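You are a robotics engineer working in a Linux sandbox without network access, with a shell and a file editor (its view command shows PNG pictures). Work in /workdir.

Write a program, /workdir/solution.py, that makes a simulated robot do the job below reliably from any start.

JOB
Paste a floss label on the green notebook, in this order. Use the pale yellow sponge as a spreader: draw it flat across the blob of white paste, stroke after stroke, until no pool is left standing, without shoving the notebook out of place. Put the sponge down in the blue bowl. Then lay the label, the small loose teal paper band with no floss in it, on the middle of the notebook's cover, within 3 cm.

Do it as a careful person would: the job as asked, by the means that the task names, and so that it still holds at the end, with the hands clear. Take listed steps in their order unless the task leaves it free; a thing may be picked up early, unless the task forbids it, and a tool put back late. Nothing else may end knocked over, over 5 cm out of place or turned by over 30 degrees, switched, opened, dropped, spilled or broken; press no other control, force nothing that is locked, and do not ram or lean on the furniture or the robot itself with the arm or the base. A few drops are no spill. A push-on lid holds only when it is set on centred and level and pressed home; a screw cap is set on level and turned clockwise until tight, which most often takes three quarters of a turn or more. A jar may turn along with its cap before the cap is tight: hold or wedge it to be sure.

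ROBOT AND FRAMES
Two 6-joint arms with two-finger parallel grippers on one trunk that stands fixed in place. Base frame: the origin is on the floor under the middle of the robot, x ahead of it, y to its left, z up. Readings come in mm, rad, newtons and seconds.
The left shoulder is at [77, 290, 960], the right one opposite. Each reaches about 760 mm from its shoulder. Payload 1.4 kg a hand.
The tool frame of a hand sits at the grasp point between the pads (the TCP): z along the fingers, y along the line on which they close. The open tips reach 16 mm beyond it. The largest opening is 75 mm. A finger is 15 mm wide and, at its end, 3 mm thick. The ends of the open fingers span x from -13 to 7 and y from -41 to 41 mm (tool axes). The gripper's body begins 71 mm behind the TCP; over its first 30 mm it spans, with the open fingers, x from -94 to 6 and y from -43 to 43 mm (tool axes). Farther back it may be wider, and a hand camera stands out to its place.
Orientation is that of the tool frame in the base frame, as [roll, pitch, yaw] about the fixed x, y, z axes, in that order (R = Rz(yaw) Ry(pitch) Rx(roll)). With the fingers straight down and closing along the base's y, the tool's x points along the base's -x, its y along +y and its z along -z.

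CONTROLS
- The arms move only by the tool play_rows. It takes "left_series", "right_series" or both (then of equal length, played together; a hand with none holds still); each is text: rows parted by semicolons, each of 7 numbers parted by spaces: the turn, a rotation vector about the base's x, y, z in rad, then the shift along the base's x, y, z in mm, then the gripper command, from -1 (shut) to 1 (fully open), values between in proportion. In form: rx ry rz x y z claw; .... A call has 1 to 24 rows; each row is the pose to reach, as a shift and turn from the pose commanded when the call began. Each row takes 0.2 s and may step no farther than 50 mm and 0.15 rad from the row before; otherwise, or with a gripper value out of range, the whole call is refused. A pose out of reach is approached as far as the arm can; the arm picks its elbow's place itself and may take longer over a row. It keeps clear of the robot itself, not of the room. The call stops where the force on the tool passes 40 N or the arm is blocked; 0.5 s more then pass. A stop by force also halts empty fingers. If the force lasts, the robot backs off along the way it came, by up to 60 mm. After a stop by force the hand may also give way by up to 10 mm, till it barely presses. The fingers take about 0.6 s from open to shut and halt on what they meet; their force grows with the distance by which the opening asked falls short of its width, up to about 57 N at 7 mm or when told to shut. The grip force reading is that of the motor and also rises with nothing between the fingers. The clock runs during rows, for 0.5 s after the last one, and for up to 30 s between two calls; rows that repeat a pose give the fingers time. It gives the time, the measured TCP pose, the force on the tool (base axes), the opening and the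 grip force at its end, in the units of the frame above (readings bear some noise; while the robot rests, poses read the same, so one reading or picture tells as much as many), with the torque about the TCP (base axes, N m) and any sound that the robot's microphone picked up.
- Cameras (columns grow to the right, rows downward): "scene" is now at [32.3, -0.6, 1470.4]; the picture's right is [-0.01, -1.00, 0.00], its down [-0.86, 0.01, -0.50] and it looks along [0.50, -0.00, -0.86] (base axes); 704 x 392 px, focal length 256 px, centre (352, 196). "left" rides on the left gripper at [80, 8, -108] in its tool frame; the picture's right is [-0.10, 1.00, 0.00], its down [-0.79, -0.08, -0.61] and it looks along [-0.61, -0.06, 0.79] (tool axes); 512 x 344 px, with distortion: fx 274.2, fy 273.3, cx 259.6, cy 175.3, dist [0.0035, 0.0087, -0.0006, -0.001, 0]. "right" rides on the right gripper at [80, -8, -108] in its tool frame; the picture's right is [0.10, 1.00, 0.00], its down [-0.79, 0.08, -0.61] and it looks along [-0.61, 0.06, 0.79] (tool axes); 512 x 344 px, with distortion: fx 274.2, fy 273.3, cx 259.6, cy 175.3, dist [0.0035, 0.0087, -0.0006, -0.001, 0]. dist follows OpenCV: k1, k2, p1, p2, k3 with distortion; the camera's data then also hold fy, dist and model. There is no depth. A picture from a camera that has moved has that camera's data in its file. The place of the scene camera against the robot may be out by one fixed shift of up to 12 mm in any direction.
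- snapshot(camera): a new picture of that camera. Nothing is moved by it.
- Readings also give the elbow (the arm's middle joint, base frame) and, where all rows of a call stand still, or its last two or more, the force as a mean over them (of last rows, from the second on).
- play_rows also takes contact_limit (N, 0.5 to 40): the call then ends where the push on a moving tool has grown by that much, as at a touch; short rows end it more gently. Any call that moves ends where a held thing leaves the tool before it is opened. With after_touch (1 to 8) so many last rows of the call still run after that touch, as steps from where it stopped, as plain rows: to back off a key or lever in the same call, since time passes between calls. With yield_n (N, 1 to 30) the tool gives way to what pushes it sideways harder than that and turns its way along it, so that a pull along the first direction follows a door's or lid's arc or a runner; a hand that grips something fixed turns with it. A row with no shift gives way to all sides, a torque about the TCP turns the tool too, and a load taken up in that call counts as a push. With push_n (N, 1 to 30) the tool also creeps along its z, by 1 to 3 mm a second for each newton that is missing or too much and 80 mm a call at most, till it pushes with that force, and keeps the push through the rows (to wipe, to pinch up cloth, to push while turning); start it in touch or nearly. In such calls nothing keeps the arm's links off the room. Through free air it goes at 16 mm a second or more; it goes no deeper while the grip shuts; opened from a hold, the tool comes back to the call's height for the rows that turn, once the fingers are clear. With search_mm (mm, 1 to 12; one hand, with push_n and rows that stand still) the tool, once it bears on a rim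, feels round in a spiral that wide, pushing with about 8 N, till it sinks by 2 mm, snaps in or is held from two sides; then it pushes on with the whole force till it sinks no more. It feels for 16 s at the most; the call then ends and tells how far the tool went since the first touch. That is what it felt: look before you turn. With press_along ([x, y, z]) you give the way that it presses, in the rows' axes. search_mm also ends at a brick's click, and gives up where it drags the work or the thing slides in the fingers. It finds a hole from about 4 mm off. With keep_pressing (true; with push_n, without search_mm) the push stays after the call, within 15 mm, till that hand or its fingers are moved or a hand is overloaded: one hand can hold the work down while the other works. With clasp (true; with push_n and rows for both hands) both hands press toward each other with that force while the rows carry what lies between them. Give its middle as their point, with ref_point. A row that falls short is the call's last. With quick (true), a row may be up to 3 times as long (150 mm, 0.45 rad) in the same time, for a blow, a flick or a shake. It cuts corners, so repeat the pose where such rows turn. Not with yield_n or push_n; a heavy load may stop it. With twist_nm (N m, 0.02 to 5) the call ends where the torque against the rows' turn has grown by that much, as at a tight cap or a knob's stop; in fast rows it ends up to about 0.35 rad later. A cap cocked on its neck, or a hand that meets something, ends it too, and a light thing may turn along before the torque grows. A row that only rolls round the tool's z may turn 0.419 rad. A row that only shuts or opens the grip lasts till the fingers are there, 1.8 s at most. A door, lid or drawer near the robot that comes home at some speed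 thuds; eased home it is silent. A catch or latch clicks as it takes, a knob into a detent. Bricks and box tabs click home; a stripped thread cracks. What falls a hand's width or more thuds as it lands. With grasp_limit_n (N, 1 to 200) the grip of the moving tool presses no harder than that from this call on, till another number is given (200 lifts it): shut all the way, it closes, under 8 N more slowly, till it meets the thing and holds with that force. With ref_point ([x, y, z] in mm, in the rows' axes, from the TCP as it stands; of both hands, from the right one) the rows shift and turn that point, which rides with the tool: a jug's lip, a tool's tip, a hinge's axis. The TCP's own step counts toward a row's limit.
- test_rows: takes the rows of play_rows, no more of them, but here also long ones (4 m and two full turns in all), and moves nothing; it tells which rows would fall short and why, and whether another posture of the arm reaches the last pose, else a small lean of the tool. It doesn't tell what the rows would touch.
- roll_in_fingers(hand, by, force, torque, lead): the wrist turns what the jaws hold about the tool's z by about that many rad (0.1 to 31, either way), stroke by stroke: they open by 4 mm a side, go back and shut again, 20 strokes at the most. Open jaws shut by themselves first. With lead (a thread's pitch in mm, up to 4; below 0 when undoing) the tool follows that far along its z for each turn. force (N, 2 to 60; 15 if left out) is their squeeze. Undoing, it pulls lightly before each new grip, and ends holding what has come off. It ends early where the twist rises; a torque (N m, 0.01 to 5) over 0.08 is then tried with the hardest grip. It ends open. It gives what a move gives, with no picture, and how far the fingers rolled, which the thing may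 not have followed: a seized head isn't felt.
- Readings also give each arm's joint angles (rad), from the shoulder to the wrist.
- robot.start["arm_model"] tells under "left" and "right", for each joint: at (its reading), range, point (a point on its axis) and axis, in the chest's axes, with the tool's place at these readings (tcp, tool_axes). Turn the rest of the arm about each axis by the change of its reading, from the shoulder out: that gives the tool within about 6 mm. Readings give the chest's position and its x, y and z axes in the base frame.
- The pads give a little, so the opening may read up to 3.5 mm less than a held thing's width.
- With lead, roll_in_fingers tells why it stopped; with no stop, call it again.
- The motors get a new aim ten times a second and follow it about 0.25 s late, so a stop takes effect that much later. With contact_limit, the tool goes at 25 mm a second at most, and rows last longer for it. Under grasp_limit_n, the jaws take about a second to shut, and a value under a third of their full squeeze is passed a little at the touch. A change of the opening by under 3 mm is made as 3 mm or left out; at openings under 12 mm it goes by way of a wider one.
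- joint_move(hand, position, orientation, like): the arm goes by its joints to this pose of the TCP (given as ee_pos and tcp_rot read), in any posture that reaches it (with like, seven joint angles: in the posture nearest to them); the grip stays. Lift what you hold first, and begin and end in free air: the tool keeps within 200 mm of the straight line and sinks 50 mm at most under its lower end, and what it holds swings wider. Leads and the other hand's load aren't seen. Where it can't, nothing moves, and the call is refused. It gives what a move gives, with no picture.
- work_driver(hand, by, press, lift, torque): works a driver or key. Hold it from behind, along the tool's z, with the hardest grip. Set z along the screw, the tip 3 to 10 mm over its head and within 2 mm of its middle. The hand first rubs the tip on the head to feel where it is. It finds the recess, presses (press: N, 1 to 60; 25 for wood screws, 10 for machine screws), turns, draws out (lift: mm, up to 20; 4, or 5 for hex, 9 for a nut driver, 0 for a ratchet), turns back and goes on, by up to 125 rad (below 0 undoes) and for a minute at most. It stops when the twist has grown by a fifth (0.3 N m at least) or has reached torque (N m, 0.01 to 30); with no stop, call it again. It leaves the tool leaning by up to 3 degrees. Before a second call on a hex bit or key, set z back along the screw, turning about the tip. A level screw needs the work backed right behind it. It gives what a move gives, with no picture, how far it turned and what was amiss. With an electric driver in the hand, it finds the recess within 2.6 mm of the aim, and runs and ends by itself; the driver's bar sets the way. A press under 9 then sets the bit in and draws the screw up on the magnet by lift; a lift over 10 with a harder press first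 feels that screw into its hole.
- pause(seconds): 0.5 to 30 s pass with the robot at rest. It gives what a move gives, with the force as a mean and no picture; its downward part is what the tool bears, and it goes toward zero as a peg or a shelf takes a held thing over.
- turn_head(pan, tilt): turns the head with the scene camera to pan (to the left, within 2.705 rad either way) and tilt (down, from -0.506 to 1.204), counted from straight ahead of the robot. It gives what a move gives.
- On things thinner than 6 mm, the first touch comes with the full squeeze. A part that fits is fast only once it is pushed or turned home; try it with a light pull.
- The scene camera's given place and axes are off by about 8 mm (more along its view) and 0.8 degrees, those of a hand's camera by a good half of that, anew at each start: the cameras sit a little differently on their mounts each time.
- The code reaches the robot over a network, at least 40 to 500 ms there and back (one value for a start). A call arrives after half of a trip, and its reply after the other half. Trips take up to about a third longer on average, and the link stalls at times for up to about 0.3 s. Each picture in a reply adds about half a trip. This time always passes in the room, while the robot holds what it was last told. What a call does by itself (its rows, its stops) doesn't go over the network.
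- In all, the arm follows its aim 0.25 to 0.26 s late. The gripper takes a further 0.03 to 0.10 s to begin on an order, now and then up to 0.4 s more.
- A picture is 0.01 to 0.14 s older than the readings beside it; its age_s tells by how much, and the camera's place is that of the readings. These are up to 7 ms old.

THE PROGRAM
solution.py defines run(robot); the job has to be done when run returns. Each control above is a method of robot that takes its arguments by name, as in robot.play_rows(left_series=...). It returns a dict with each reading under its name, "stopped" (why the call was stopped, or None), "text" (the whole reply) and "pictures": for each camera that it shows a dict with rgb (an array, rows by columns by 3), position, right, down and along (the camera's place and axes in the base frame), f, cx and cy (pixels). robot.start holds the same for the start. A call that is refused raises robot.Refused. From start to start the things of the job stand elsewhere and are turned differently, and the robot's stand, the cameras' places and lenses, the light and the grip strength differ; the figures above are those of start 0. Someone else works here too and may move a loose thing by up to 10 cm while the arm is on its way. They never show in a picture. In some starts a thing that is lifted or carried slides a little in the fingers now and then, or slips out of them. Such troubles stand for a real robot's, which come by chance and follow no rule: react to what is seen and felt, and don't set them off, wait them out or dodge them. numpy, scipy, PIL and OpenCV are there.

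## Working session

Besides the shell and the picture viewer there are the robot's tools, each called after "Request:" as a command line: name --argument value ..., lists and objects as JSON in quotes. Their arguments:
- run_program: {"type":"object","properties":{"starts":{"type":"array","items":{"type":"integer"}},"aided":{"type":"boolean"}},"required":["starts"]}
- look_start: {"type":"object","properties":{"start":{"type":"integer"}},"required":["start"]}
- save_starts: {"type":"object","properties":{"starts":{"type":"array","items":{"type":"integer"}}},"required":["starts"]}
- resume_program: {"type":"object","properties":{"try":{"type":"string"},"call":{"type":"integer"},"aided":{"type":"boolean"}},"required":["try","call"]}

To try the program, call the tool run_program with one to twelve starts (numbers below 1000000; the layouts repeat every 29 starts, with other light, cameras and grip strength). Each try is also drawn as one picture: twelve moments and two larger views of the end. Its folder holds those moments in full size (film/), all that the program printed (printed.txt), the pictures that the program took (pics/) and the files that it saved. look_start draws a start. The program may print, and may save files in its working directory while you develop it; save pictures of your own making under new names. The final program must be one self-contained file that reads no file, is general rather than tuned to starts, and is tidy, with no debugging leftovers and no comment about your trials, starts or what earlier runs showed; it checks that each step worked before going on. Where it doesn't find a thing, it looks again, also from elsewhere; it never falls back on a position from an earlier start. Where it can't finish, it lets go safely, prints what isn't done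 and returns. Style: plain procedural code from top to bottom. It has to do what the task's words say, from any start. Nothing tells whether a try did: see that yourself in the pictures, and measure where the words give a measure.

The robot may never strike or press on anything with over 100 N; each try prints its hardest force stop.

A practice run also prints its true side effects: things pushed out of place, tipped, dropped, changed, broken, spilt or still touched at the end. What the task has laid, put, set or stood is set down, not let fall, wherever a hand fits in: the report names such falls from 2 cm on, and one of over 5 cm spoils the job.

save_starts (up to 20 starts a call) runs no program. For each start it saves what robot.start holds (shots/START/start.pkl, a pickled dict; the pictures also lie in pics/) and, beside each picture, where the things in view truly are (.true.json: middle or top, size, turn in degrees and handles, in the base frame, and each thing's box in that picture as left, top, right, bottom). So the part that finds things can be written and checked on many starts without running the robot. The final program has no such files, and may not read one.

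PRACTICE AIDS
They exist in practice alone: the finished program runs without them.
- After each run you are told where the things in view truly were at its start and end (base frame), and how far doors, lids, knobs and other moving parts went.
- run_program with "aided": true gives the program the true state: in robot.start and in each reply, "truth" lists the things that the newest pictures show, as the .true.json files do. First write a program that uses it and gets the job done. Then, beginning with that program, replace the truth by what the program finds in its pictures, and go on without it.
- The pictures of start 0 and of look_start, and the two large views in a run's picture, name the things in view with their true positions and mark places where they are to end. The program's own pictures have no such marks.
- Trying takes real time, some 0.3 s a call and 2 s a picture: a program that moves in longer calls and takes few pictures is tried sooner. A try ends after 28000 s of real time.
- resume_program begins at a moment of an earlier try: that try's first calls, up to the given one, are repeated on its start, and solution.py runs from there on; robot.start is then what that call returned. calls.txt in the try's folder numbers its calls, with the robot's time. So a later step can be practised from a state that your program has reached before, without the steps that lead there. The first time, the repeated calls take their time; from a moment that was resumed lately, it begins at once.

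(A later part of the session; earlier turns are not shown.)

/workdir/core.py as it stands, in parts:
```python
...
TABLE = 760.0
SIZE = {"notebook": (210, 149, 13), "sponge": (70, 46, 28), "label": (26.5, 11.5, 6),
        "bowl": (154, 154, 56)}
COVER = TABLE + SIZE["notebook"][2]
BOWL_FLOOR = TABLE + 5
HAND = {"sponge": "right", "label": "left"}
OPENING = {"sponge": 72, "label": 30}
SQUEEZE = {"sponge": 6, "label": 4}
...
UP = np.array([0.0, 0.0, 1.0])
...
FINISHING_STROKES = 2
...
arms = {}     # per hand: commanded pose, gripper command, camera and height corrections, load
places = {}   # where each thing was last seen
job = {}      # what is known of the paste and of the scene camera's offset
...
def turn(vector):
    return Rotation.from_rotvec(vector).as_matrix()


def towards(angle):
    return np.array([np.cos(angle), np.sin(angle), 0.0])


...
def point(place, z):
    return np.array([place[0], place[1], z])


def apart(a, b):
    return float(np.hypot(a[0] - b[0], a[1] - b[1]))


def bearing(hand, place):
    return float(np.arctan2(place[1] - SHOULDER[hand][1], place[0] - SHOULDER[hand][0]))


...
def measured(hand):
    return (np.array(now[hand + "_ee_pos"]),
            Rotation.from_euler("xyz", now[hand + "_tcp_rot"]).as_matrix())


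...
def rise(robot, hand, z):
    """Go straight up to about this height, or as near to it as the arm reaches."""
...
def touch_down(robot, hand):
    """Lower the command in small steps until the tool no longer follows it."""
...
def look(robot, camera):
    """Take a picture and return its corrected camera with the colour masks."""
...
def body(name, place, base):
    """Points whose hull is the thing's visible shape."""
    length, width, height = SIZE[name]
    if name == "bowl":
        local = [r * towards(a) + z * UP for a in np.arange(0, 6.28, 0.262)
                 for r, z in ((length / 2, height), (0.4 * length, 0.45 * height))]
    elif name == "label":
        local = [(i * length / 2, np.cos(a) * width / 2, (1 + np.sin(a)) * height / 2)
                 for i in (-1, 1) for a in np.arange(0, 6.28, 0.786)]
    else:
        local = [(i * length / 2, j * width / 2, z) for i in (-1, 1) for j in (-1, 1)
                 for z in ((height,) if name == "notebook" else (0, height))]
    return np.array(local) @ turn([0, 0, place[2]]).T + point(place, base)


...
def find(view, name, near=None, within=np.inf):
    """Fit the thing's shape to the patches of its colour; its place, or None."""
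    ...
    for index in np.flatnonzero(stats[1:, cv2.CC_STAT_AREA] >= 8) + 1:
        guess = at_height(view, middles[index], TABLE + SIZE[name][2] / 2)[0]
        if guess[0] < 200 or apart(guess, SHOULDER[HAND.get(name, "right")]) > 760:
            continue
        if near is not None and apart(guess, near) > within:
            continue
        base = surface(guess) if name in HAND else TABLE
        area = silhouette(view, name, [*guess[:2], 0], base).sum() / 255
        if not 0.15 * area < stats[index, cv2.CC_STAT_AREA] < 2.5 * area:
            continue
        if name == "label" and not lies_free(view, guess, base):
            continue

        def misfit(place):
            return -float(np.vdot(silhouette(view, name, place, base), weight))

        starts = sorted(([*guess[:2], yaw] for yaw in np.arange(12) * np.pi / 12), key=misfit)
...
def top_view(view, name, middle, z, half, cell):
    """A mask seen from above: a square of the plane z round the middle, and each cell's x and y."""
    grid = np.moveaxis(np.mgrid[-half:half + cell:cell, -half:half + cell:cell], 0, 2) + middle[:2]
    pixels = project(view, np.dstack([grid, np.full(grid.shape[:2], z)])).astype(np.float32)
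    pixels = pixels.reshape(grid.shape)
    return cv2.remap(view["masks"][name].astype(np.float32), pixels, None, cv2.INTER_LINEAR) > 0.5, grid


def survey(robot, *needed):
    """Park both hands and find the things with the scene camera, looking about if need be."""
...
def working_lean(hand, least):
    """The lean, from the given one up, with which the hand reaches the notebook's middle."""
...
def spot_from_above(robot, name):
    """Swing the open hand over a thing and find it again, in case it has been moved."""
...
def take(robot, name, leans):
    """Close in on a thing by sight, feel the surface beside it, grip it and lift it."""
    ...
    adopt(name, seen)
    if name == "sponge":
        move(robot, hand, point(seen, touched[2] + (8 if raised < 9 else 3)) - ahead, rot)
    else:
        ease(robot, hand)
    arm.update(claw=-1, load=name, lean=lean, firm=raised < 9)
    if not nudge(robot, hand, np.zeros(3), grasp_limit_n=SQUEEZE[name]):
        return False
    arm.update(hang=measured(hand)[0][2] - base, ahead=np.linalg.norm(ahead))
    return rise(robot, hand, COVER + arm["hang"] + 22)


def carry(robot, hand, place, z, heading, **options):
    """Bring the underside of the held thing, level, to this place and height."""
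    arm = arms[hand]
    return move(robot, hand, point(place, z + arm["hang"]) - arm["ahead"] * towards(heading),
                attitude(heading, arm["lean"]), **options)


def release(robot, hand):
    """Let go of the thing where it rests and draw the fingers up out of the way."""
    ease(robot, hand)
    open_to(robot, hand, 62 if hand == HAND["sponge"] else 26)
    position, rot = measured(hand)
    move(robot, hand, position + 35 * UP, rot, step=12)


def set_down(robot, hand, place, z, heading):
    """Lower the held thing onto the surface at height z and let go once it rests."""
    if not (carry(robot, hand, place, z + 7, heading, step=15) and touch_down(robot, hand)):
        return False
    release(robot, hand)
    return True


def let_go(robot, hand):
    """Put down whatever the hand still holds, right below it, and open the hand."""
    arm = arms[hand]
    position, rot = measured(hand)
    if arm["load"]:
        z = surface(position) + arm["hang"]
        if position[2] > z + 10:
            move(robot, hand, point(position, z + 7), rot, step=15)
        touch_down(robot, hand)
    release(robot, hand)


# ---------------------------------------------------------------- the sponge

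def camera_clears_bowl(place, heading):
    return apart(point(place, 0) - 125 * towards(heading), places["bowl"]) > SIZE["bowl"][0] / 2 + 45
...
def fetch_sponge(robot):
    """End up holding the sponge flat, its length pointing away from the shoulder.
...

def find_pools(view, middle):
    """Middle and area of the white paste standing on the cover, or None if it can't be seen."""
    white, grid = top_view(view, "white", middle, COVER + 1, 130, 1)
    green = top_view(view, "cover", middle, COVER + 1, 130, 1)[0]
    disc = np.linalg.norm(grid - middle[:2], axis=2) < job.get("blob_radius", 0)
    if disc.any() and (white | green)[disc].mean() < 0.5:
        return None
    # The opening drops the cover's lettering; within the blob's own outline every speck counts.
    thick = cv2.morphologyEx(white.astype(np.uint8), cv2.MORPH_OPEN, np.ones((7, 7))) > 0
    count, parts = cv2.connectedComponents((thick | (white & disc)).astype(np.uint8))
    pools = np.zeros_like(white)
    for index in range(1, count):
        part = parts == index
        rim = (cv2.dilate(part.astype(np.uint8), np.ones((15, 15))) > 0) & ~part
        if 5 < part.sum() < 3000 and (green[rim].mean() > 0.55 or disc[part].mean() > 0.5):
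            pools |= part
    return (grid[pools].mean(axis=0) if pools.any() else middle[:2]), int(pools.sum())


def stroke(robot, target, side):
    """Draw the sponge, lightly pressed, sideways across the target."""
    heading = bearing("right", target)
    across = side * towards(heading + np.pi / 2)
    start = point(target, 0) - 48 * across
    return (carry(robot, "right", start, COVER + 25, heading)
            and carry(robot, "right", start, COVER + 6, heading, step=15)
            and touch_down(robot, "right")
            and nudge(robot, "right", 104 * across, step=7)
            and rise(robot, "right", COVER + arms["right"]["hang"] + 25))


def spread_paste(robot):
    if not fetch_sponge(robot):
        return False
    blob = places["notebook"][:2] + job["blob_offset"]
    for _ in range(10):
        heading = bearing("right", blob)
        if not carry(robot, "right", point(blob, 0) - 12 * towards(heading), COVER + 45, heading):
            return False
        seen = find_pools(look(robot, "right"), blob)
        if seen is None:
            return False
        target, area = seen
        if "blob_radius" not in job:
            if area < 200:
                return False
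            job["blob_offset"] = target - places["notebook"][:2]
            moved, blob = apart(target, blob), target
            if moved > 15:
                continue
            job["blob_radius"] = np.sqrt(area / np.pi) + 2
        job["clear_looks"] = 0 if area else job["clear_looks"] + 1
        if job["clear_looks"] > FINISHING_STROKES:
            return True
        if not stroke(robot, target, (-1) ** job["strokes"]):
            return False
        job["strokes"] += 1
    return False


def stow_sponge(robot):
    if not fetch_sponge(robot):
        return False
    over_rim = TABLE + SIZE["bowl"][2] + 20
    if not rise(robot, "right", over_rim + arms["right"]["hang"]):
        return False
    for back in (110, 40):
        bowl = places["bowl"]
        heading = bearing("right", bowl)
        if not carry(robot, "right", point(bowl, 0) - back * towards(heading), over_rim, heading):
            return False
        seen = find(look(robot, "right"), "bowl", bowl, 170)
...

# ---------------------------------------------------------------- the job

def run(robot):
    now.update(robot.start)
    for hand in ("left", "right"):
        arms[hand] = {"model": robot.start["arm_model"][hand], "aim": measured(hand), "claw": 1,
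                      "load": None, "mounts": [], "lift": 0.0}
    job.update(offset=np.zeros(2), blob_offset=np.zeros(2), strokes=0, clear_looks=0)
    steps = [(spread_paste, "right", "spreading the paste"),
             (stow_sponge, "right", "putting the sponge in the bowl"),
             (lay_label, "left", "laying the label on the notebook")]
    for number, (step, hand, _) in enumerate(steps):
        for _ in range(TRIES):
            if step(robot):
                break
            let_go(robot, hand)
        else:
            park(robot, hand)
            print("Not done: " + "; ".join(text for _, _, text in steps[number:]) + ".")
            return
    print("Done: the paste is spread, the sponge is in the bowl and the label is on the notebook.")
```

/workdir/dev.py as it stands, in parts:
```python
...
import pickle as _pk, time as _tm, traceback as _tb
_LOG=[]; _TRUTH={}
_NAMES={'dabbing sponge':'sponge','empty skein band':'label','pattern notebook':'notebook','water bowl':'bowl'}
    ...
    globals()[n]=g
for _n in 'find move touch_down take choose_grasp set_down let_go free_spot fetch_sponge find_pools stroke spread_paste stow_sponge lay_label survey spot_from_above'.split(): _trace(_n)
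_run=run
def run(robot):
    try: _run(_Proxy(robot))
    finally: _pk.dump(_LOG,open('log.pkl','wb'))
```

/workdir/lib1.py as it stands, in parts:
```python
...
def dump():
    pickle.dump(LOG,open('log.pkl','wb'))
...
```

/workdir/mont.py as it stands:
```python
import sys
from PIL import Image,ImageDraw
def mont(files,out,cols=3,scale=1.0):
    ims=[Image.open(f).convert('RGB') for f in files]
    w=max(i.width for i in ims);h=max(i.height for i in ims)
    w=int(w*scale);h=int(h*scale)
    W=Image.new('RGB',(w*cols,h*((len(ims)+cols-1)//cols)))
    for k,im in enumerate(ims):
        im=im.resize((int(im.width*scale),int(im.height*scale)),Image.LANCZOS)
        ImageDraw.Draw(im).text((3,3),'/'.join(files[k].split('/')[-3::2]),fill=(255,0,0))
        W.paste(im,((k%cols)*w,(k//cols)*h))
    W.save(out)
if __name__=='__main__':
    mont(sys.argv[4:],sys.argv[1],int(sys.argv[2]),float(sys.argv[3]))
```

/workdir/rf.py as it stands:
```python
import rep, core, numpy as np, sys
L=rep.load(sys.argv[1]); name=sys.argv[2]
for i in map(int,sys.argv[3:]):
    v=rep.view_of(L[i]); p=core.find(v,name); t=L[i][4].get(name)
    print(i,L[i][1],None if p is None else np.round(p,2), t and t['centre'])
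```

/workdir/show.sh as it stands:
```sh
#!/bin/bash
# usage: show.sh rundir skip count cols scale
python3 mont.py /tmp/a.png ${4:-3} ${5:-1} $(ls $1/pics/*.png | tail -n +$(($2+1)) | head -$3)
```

View /tmp/a.png

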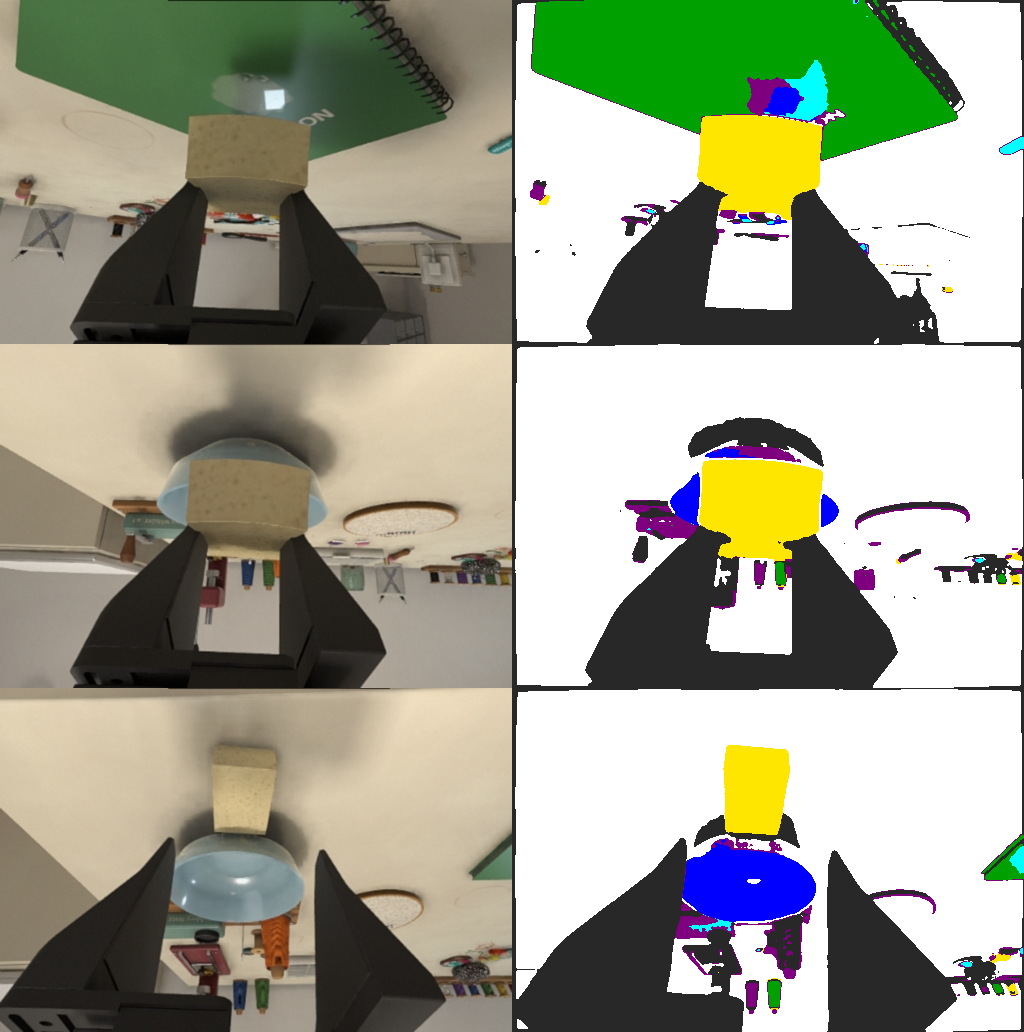

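```bash
cd /workdir; python3 - <<'EOF'
s=open('core.py').read()
def rep(a,b,n=1):
    global s
    assert s.count(a)==1,(s.count(a),a)
    s=s.replace(a,b)
rep('''        local = [r * towards(a) + z * UP for a in np.arange(0, 6.28, 0.262)
                 for r, z in ((length / 2, height), (0.4 * length, 0.45 * height))]
''','''        local = [length / 2 * towards(a) + height * UP for a in np.arange(0, 6.28, 0.262)]
''')
rep("if not 0.15 * area <","if not 0.1 * area <")
rep('''BOWL_FLOOR = TABLE + 5
''','''BOWL_FLOOR = TABLE + 5
OVER_RIM = TABLE + SIZE["bowl"][2] + 18
''')
rep('''    arm.update(hang=measured(hand)[0][2] - base, ahead=np.linalg.norm(ahead))
    return rise(robot, hand, COVER + arm["hang"] + 22)
''','''    arm.update(hang=measured(hand)[0][2] - base, ahead=np.linalg.norm(ahead), origin=(seen, base, heading))
    return rise(robot, hand, (OVER_RIM if base == BOWL_FLOOR else COVER + 22) + arm["hang"])
''')
a=s.index('def release(robot'); 
s=s[:a]+'''def sight(robot, hand, name, z, backs):
    """Carry the load over a thing and find that anew, from one viewpoint after another."""
    place = places[name]
    heading = bearing(hand, place)
    for back in backs:
        if carry(robot, hand, point(place, 0) - back * towards(heading), z, heading):
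            view = look(robot, hand)
            seen = find(view, name, place, 200)
            if seen is not None:
                places[name] = seen
                if apart(seen, place) < 25:
                    return view
                return sight(robot, hand, name, z, backs)
        if not arms[hand]["load"]:
            break
    return None


'''+s[a:]
a=s.index('def let_go(robot'); b=s.index('# ---------------------------------------------------------------- the sponge')
s=s[:a]+'''def let_go(robot, hand):
    """Put whatever the hand still holds back where it was taken from, and open the hand."""
    arm = arms[hand]
    if arm["load"]:
        place, base, heading = arm["origin"]
        z = OVER_RIM if arm["load"] == "sponge" else COVER + 22
        rise(robot, hand, z + arm["hang"])
        if arm["load"] and carry(robot, hand, place, z, heading) and set_down(robot, hand, place, base, heading):
            return
    if arm["load"]:
        touch_down(robot, hand)
    release(robot, hand)


'''+s[b:]
a=s.index('def spread_paste(robot'); b=s.index('# ---------------------------------------------------------------- the job')
s=s[:a]+'''def spread_paste(robot):
    if not fetch_sponge(robot):
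        return False
    for _ in range(10):
        view = sight(robot, "right", "notebook", COVER + 48, (0, 70))
        seen = None if view is None else find_pools(view)
        if seen is None:
            return False
        target, area = seen
        job["clear_looks"] = 0 if area else job["clear_looks"] + 1
        if job["clear_looks"] > FINISHING_STROKES:
            return True
        if not stroke(robot, target, (-1) ** job["strokes"]):
            return False
        job["strokes"] += 1
    return False


def stow_sponge(robot):
    if not (fetch_sponge(robot) and rise(robot, "right", OVER_RIM + arms["right"]["hang"])
            and sight(robot, "right", "bowl", OVER_RIM + 10, (25, -50, 80))):
        return False
    bowl = places["bowl"]
    heading = bearing("right", bowl)
    if not (carry(robot, "right", bowl, OVER_RIM - 12, heading)
            and set_down(robot, "right", bowl, BOWL_FLOOR + 3, heading)):
        return False
    return survey(robot, "bowl", "sponge") and apart(places["sponge"], places["bowl"]) < 45


# ---------------------------------------------------------------- the label

def lay_label(robot):
    if not (survey(robot, "notebook", "label") and spot_from_above(robot, "label")
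            and take(robot, "label", working_lean("left", 25) + np.radians([0, 8, 16]))
            and sight(robot, "left", "notebook", COVER + 30, (20, 80))):
        return False
    middle = places["notebook"]
    heading = bearing("left", middle)
    if not (carry(robot, "left", middle, COVER + 20, heading) and set_down(robot, "left", middle, COVER, heading)):
        return False
    look(robot, "left")
    return survey(robot, "notebook", "label") and apart(places["label"], places["notebook"]) < 20


'''+s[b:]
a=s.index('def find_pools(view'); b=s.index('def stroke(robot')
s=s[:a]+'''def find_pools(view):
    """Middle and area of the white paste standing on the cover, or None if it can't be seen."""
    book = places["notebook"]
    white, grid = top_view(view, "white", book, COVER + 1, 130, 1)
    green = top_view(view, "cover", book, COVER + 1, 130, 1)[0]
    axes = turn([0, 0, book[2]])[:2, :2]
    white &= np.all(np.abs((grid - book[:2]) @ axes) < np.array(SIZE["notebook"][:2]) / 2 - 12, axis=2)
    if "blob" not in job:
        # The opening drops the cover's lettering.
        thick = cv2.morphologyEx(white.astype(np.uint8), cv2.MORPH_OPEN, np.ones((9, 9)))
        count, parts, stats, _ = cv2.connectedComponentsWithStats(thick)
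        if count < 2 or stats[1:, cv2.CC_STAT_AREA].max() < 200:
            return None
        blob = parts == 1 + np.argmax(stats[1:, cv2.CC_STAT_AREA])
        job["blob"] = grid[blob].mean(axis=0) - book[:2], np.sqrt(blob.sum() / np.pi) + 3
    middle = book[:2] + job["blob"][0]
    disc = np.linalg.norm(grid - middle, axis=2) < job["blob"][1]
    if (white | green)[disc].mean() < 0.6:
        return None
    pools = cv2.morphologyEx((white & disc).astype(np.uint8), cv2.MORPH_OPEN, np.ones((4, 4))) > 0
    return (grid[pools].mean(axis=0) if pools.any() else middle), int(pools.sum())


'''+s[b:]
rep('''blob_offset=np.zeros(2), ''','')
open('core.py','w').write(s)
d=open('dev.py').read()
d=d.replace("spot_from_above'.split()","spot_from_above sight'.split()")
open('dev.py','w').write(d)
EOF
python3 rf.py runs/010_start0 bowl 0 8 10 11;cat core.py dev.py > solution.py
```

```text
0 scene [ 559.01 -351.99    1.83] None
8 right None [563.0, -369.0, 788.0]
10 right [ 5.5235e+02 -3.7468e+02  1.3000e-01] [565.0, -369.0, 788.0]
11 right [ 538.93 -379.19    3.42] [565.0, -369.0, 788.0]
```

Request:
run_program --starts '[0]' --aided true

```text
start 0: the program ran to its end; ended at 147 s after 98 calls; force stops 0; side effects: none; picture: runs/011_start0/film.png
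truly, at the start (base frame, mm): dabbing sponge middle [485.0, -141.0, 774.0]; water bowl top [563.0, -369.0, 765.0], turned 86.0 degrees; pattern notebook middle [540.0, 50.0, 766.0], turned 0.0 degrees; water bowl middle [563.0, -369.0, 788.0], turned 86.0 degrees
truly, at the end (base frame, mm): dabbing sponge middle [568.0, -373.0, 779.0]; water bowl top [563.0, -369.0, 765.0], turned 86.0 degrees; empty skein band middle [535.0, 43.0, 776.0], turned -46.0 degrees; pattern notebook middle [540.0, 50.0, 766.0], turned 0.0 degrees
truly, parts that move: winder chuck turns from 0 (shut) to 360 (open) degrees: 0 at the start, 0 to 0 on the way, 0 at the end; winder crank turns from 0 (shut) to 360 (open) degrees: 0 at the start, 0 to 0 on the way, 0 at the end; hoop thumb screw turns from -360 (shut) to 360 (open) degrees: -0 at the start, -0 to -0 on the way, -0 at the end
.20 1.10 -3.40]
    #77 play t117 [443.4, 243.4, 779.3] F[0.1, 0.6, 1.2] gap 30.0/0.0  
    #78 play t118 [443.6, 243.6, 777.9] F[-1.8, 1.0, 3.9] gap 30.0/0.7  
    #79 play t119 [443.6, 243.6, 777.8] F[-1.7, 1.1, 5.2] gap 30.0/0.6  
touch_down left -> True 
  #80 snap13 left
find label [451 247 0.72] 50 -> [450 245 0.72]  err [-0.86 -0.57] z763
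    #81 play t121 [443.6, 243.9, 778.3] F[-0.1, 0.1, 0.6] gap 30.0/0.0  
    #82 play t124 [445.2, 243.3, 781.8] F[-2.0, -0.2, 1.4] gap 6.1/8.3  
    #83 play t126 [446.6, 243.3, 817.4] F[-1.2, 0.4, -1.5] gap 6.1/8.5  
      move left [445 243 817] [R] -> True  err [1.40 0.00 0.60]
take label [0.44 0.58 0.72] -> True  lift 0.3 mounts ([-1.71 -0.24 -2.37], [-1.48 0.11 -2.10]) offset [-10 -22]
    #84 play t129 [510.9, 56.0, 825.9] F[-5.0, 2.9, 0.3] gap 6.1/8.0  
      move left [511 57 825] [R] -> True  err [-0.50 -1.30 1.10]
  #85 snap14 left
find notebook [535 45 1.56] 200 -> [546 49 1.48]  err [5.93 -1.11] z766
sight left notebook 803.00 (20, 80) -> <> 
    #86 play t131 [539.0, 50.8, 814.5] F[-7.0, 2.7, 0.2] gap 6.1/8.1  
      move left [540 52 815] [R] -> True  err [-0.90 -1.20 -0.30]
    #87 play t132 [539.5, 50.7, 802.3] F[-0.2, -0.9, 1.8] gap 6.1/7.6  
      move left [540 52 802] [R] -> True  err [-0.40 -1.30 0.50]
    #88 play t134 [538.9, 51.0, 798.2] F[-0.7, -0.2, 1.2] gap 6.1/8.4  
    #89 play t135 [539.3, 50.8, 796.3] F[2.3, -1.6, 3.5] gap 6.1/8.4  
    #90 play t136 [539.4, 51.0, 796.1] F[1.8, -0.7, 3.6] gap 6.1/8.2  
    #91 play t138 [539.6, 50.9, 796.0] F[2.5, -2.0, 4.7] gap 6.1/7.6  
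touch_down left -> True 
    #92 play t139 [539.6, 50.4, 796.7] F[-1.2, -0.3, 1.5] gap 6.1/8.0  
    #93 play t140 [539.2, 50.1, 796.8] F[0.0, -0.7, -0.3] gap 26.0/0.0  
    #94 play t142 [538.7, 49.7, 829.9] F[2.9, -1.5, -2.2] gap 26.0/0.0  
      move left [539 50 832] [R] -> True  err [-0.50 -0.40 -1.90]
set_down left [546 49 1.48] 773.00 -0.48 -> True 
  #95 snap15 left
    #96 play t144 [538.7, 49.9, 897.6] F[-0.4, 1.1, -1.7] gap 26.0/0.0  
      move left [539 50 900] [R] -> True  err [0.00 0.20 -2.40]
    #97 join t147 [133.0, 563.7, 959.0] F[1.0, 4.3, 1.6] gap 26.0/0.0  
  #98 snap16 scene
find notebook -> [535 45 1.56]  err [-4.74 -5.21] z766
find bowl -> [550 -375 0.60] 
find sponge -> [559 -382 -0.17]  err [-9 -9] z779
find label -> [529 38 2.80]  err [-5.76 -5.29] z776
survey notebook label -> True 
lay_label -> True 
Done: the paste is spread, the sponge is in the bowl and the label is on the notebook.
```

```bash
cd /workdir; sed -n '/spread_paste/,/#83/p' runs/011_start0/printed.txt | cut -c1-140 ; ./show.sh runs/011_start0 11 9 3 1
```

```text
spread_paste -> True 
fetch_sponge -> True 
    #51 play t78 [545.1, 54.9, 855.3] F[-0.3, -0.4, -2.4] gap 37.6/4.2  
      move right [546 55 859] [R] -> True  err [-0.40 -0.10 -3.40]
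    #52 play t82 [523.3, -363.2, 867.0] F[0.2, 1.2, -1.4] gap 37.6/3.7  
      move right [526 -363 869] [R] -> True  err [-2.80 -0.00 -1.70]
  #53 snap8 right
find bowl [553 -367 1.56] 200 -> [556 -371 1.74]  err [-6.92 -2.03] z788
sight right bowl 844.00 (25, -50, 80) -> <> 
    #54 play t84 [554.2, -371.1, 846.1] F[-4.7, 1.1, -0.3] gap 37.6/3.9  
      move right [554 -371 847] [R] -> True  err [0.10 -0.30 -0.60]
    #55 play t86 [552.2, -370.1, 799.1] F[0.2, -0.2, 2.4] gap 37.6/3.6  
      move right [554 -371 800] [R] -> True  err [-1.90 0.70 -0.60]
    #56 play t87 [553.0, -369.6, 795.5] F[-0.4, -0.5, 2.2] gap 37.6/3.8  
    #57 play t89 [552.1, -370.0, 791.5] F[0.4, 0.1, 1.5] gap 37.6/3.7  
    #58 play t90 [552.8, -369.7, 789.1] F[0.2, -0.7, 1.7] gap 37.6/3.7  
    #59 play t91 [553.2, -369.2, 786.7] F[-1.9, -0.1, 2.6] gap 37.6/4.0  
    #60 play t93 [554.2, -369.7, 786.1] F[-0.2, 0.8, 2.6] gap 37.6/3.6  
    #61 play t94 [555.2, -369.9, 784.9] F[-1.2, -0.5, 3.8] gap 37.6/4.2  
    #62 play t95 [556.9, -370.0, 784.1] F[-1.9, -0.6, 4.7] gap 37.6/4.1  
touch_down right -> True 
    #63 play t96 [557.2, -369.8, 784.4] F[0.2, 0.2, 1.9] gap 37.6/4.1  
    #64 play t98 [557.3, -369.9, 784.5] F[-0.9, 0.2, -0.5] gap 62.6/0.0  
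    #65 play t100 [556.7, -369.3, 819.4] F[-1.0, -1.2, -2.5] gap 62.6/0.1  
      move right [557 -370 820] [R] -> True  err [-0.60 0.60 -0.10]
set_down right [556 -371 1.74] 768.00 -0.14 -> True 
    #66 play t102 [558.1, -370.5, 899.6] F[-2.3, 0.7, -3.8] gap 62.6/0.1  
      move right [557 -369 900] [R] -> True  err [1.40 -1.20 -0.40]
    #67 join t104 [133.4, -563.7, 959.3] F[0.7, -0.8, 0.2] gap 62.6/0.1  
  #68 snap9 scene
find notebook -> [539 52 1.56]  err [-0.68 1.87] z766
find bowl -> [554 -368 1.65] 
find sponge -> [562 -374 2.99]  err [-5.78 -1.08] z779
find label -> [454 253 0.77]  err [3.41 6.94] z763
survey bowl sponge -> True 
stow_sponge -> True 
  #69 snap10 scene
find notebook -> [539 52 1.56]  err [-0.92 2.07] z766
find bowl -> [554 -367 1.80] 
find sponge -> [562 -374 -0.15]  err [-5.75 -1.12] z779
find label -> [454 253 0.78]  err [3.24 6.84] z763
survey notebook label -> True 
    #70 join t107 [405.5, 259.3, 893.9] F[1.2, 0.2, 2.4] gap 75.0/0.1  
    #71 play t108 [405.3, 258.8, 893.8] F[-0.7, 0.6, 1.9] gap 75.0/0.1  
  #72 snap11 left
find label [454 253 0.78] 170 -> [452 247 0.71]  err [0.98 1.49] z763
spot_from_above label -> True 
choose_grasp left [452 247 0.71] [0.44 0.58 0.72] -> (0.71, 0.44) 
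    #73 play t112 [441.1, 245.6, 800.7] F[-2.5, 1.9, 1.7] gap 75.0/0.1  
      move left [447 243 805] [R] -> True  err [-5.80 2.50 -4.80]
  #74 snap12 left
find label [452 247 0.71] 130 -> [451 247 0.72]  err [0.25 0.73] z763
    #75 play t114 [447.7, 242.5, 795.9] F[-2.1, 1.2, 1.3] gap 30.0/0.2  
      move left [446 242 795] [R] -> True  err [1.60 0.20 0.40]
    #76 play t116 [443.9, 243.4, 781.1] F[-1.6, 1.0, 0.6] gap 30.0/0.0  
      move left [446 242 784] [R] -> True  err [-2.20 1.10 -3.40]
    #77 play t117 [443.4, 243.4, 779.3] F[0.1, 0.6, 1.2] gap 30.0/0.0  
    #78 play t118 [443.6, 243.6, 777.9] F[-1.8, 1.0, 3.9] gap 30.0/0.7  
    #79 play t119 [443.6, 243.6, 777.8] F[-1.7, 1.1, 5.2] gap 30.0/0.6  
touch_down left -> True 
  #80 snap13 left
find label [451 247 0.72] 50 -> [450 245 0.72]  err [-0.86 -0.57] z763
    #81 play t121 [443.6, 243.9, 778.3] F[-0.1, 0.1, 0.6] gap 30.0/0.0  
    #82 play t124 [445.2, 243.3, 781.8] F[-2.0, -0.2, 1.4] gap 6.1/8.3  
    #83 play t126 [446.6, 243.3, 817.4] F[-1.2, 0.4, -1.5] gap 6.1/8.5  
```

View /tmp/a.png

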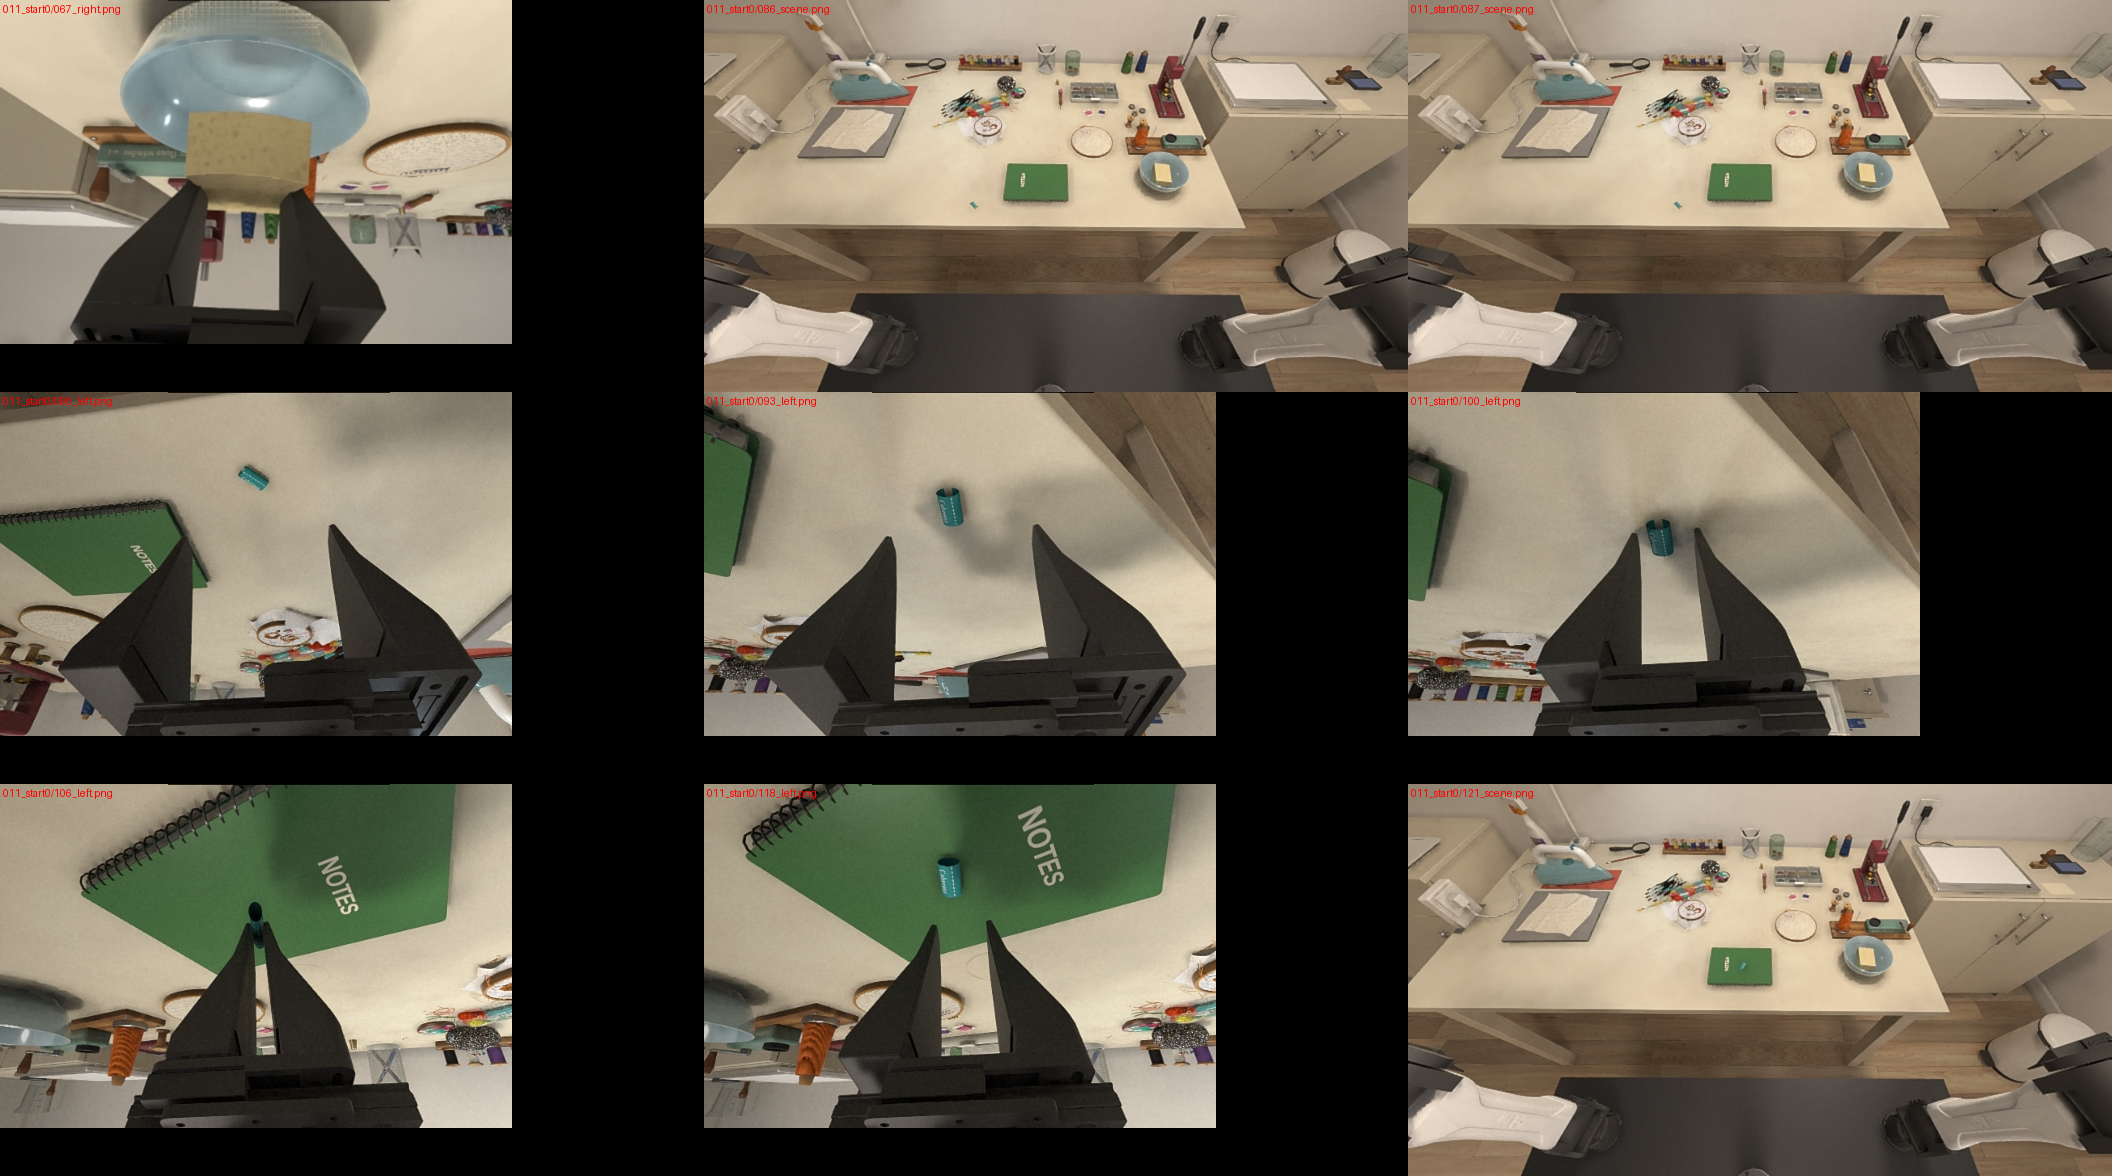

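```bash
cd /workdir; python3 - <<'EOF'
d=open('dev.py').read()
d=d.replace("_LOG=[]; _TRUTH={}","""_LOG=[]; _TRUTH={}; _OUT=[]; _print=print
def print(*a): _OUT.append(' '.join(str(x) for x in a))""")
d=d.replace("""    finally: _pk.dump(_LOG,open('log.pkl','wb'))""","""    finally:
        _pk.dump(_LOG,open('log.pkl','wb')); open('trace.txt','w').write('\\n'.join(_OUT)+'\\n')
        _print(' | '.join([l[:70] for l in _OUT if (l.endswith('-> False ') or '-> False  lift' in l or 'STOPPED' in l or l.startswith(('Done','Not done','free_spot')))][:14]), 'strokes',job.get('strokes'))""")
open('dev.py','w').write(d)
EOF
cat core.py dev.py > solution.py; cp core.py core_v2.py
```

```text
(no output)
```

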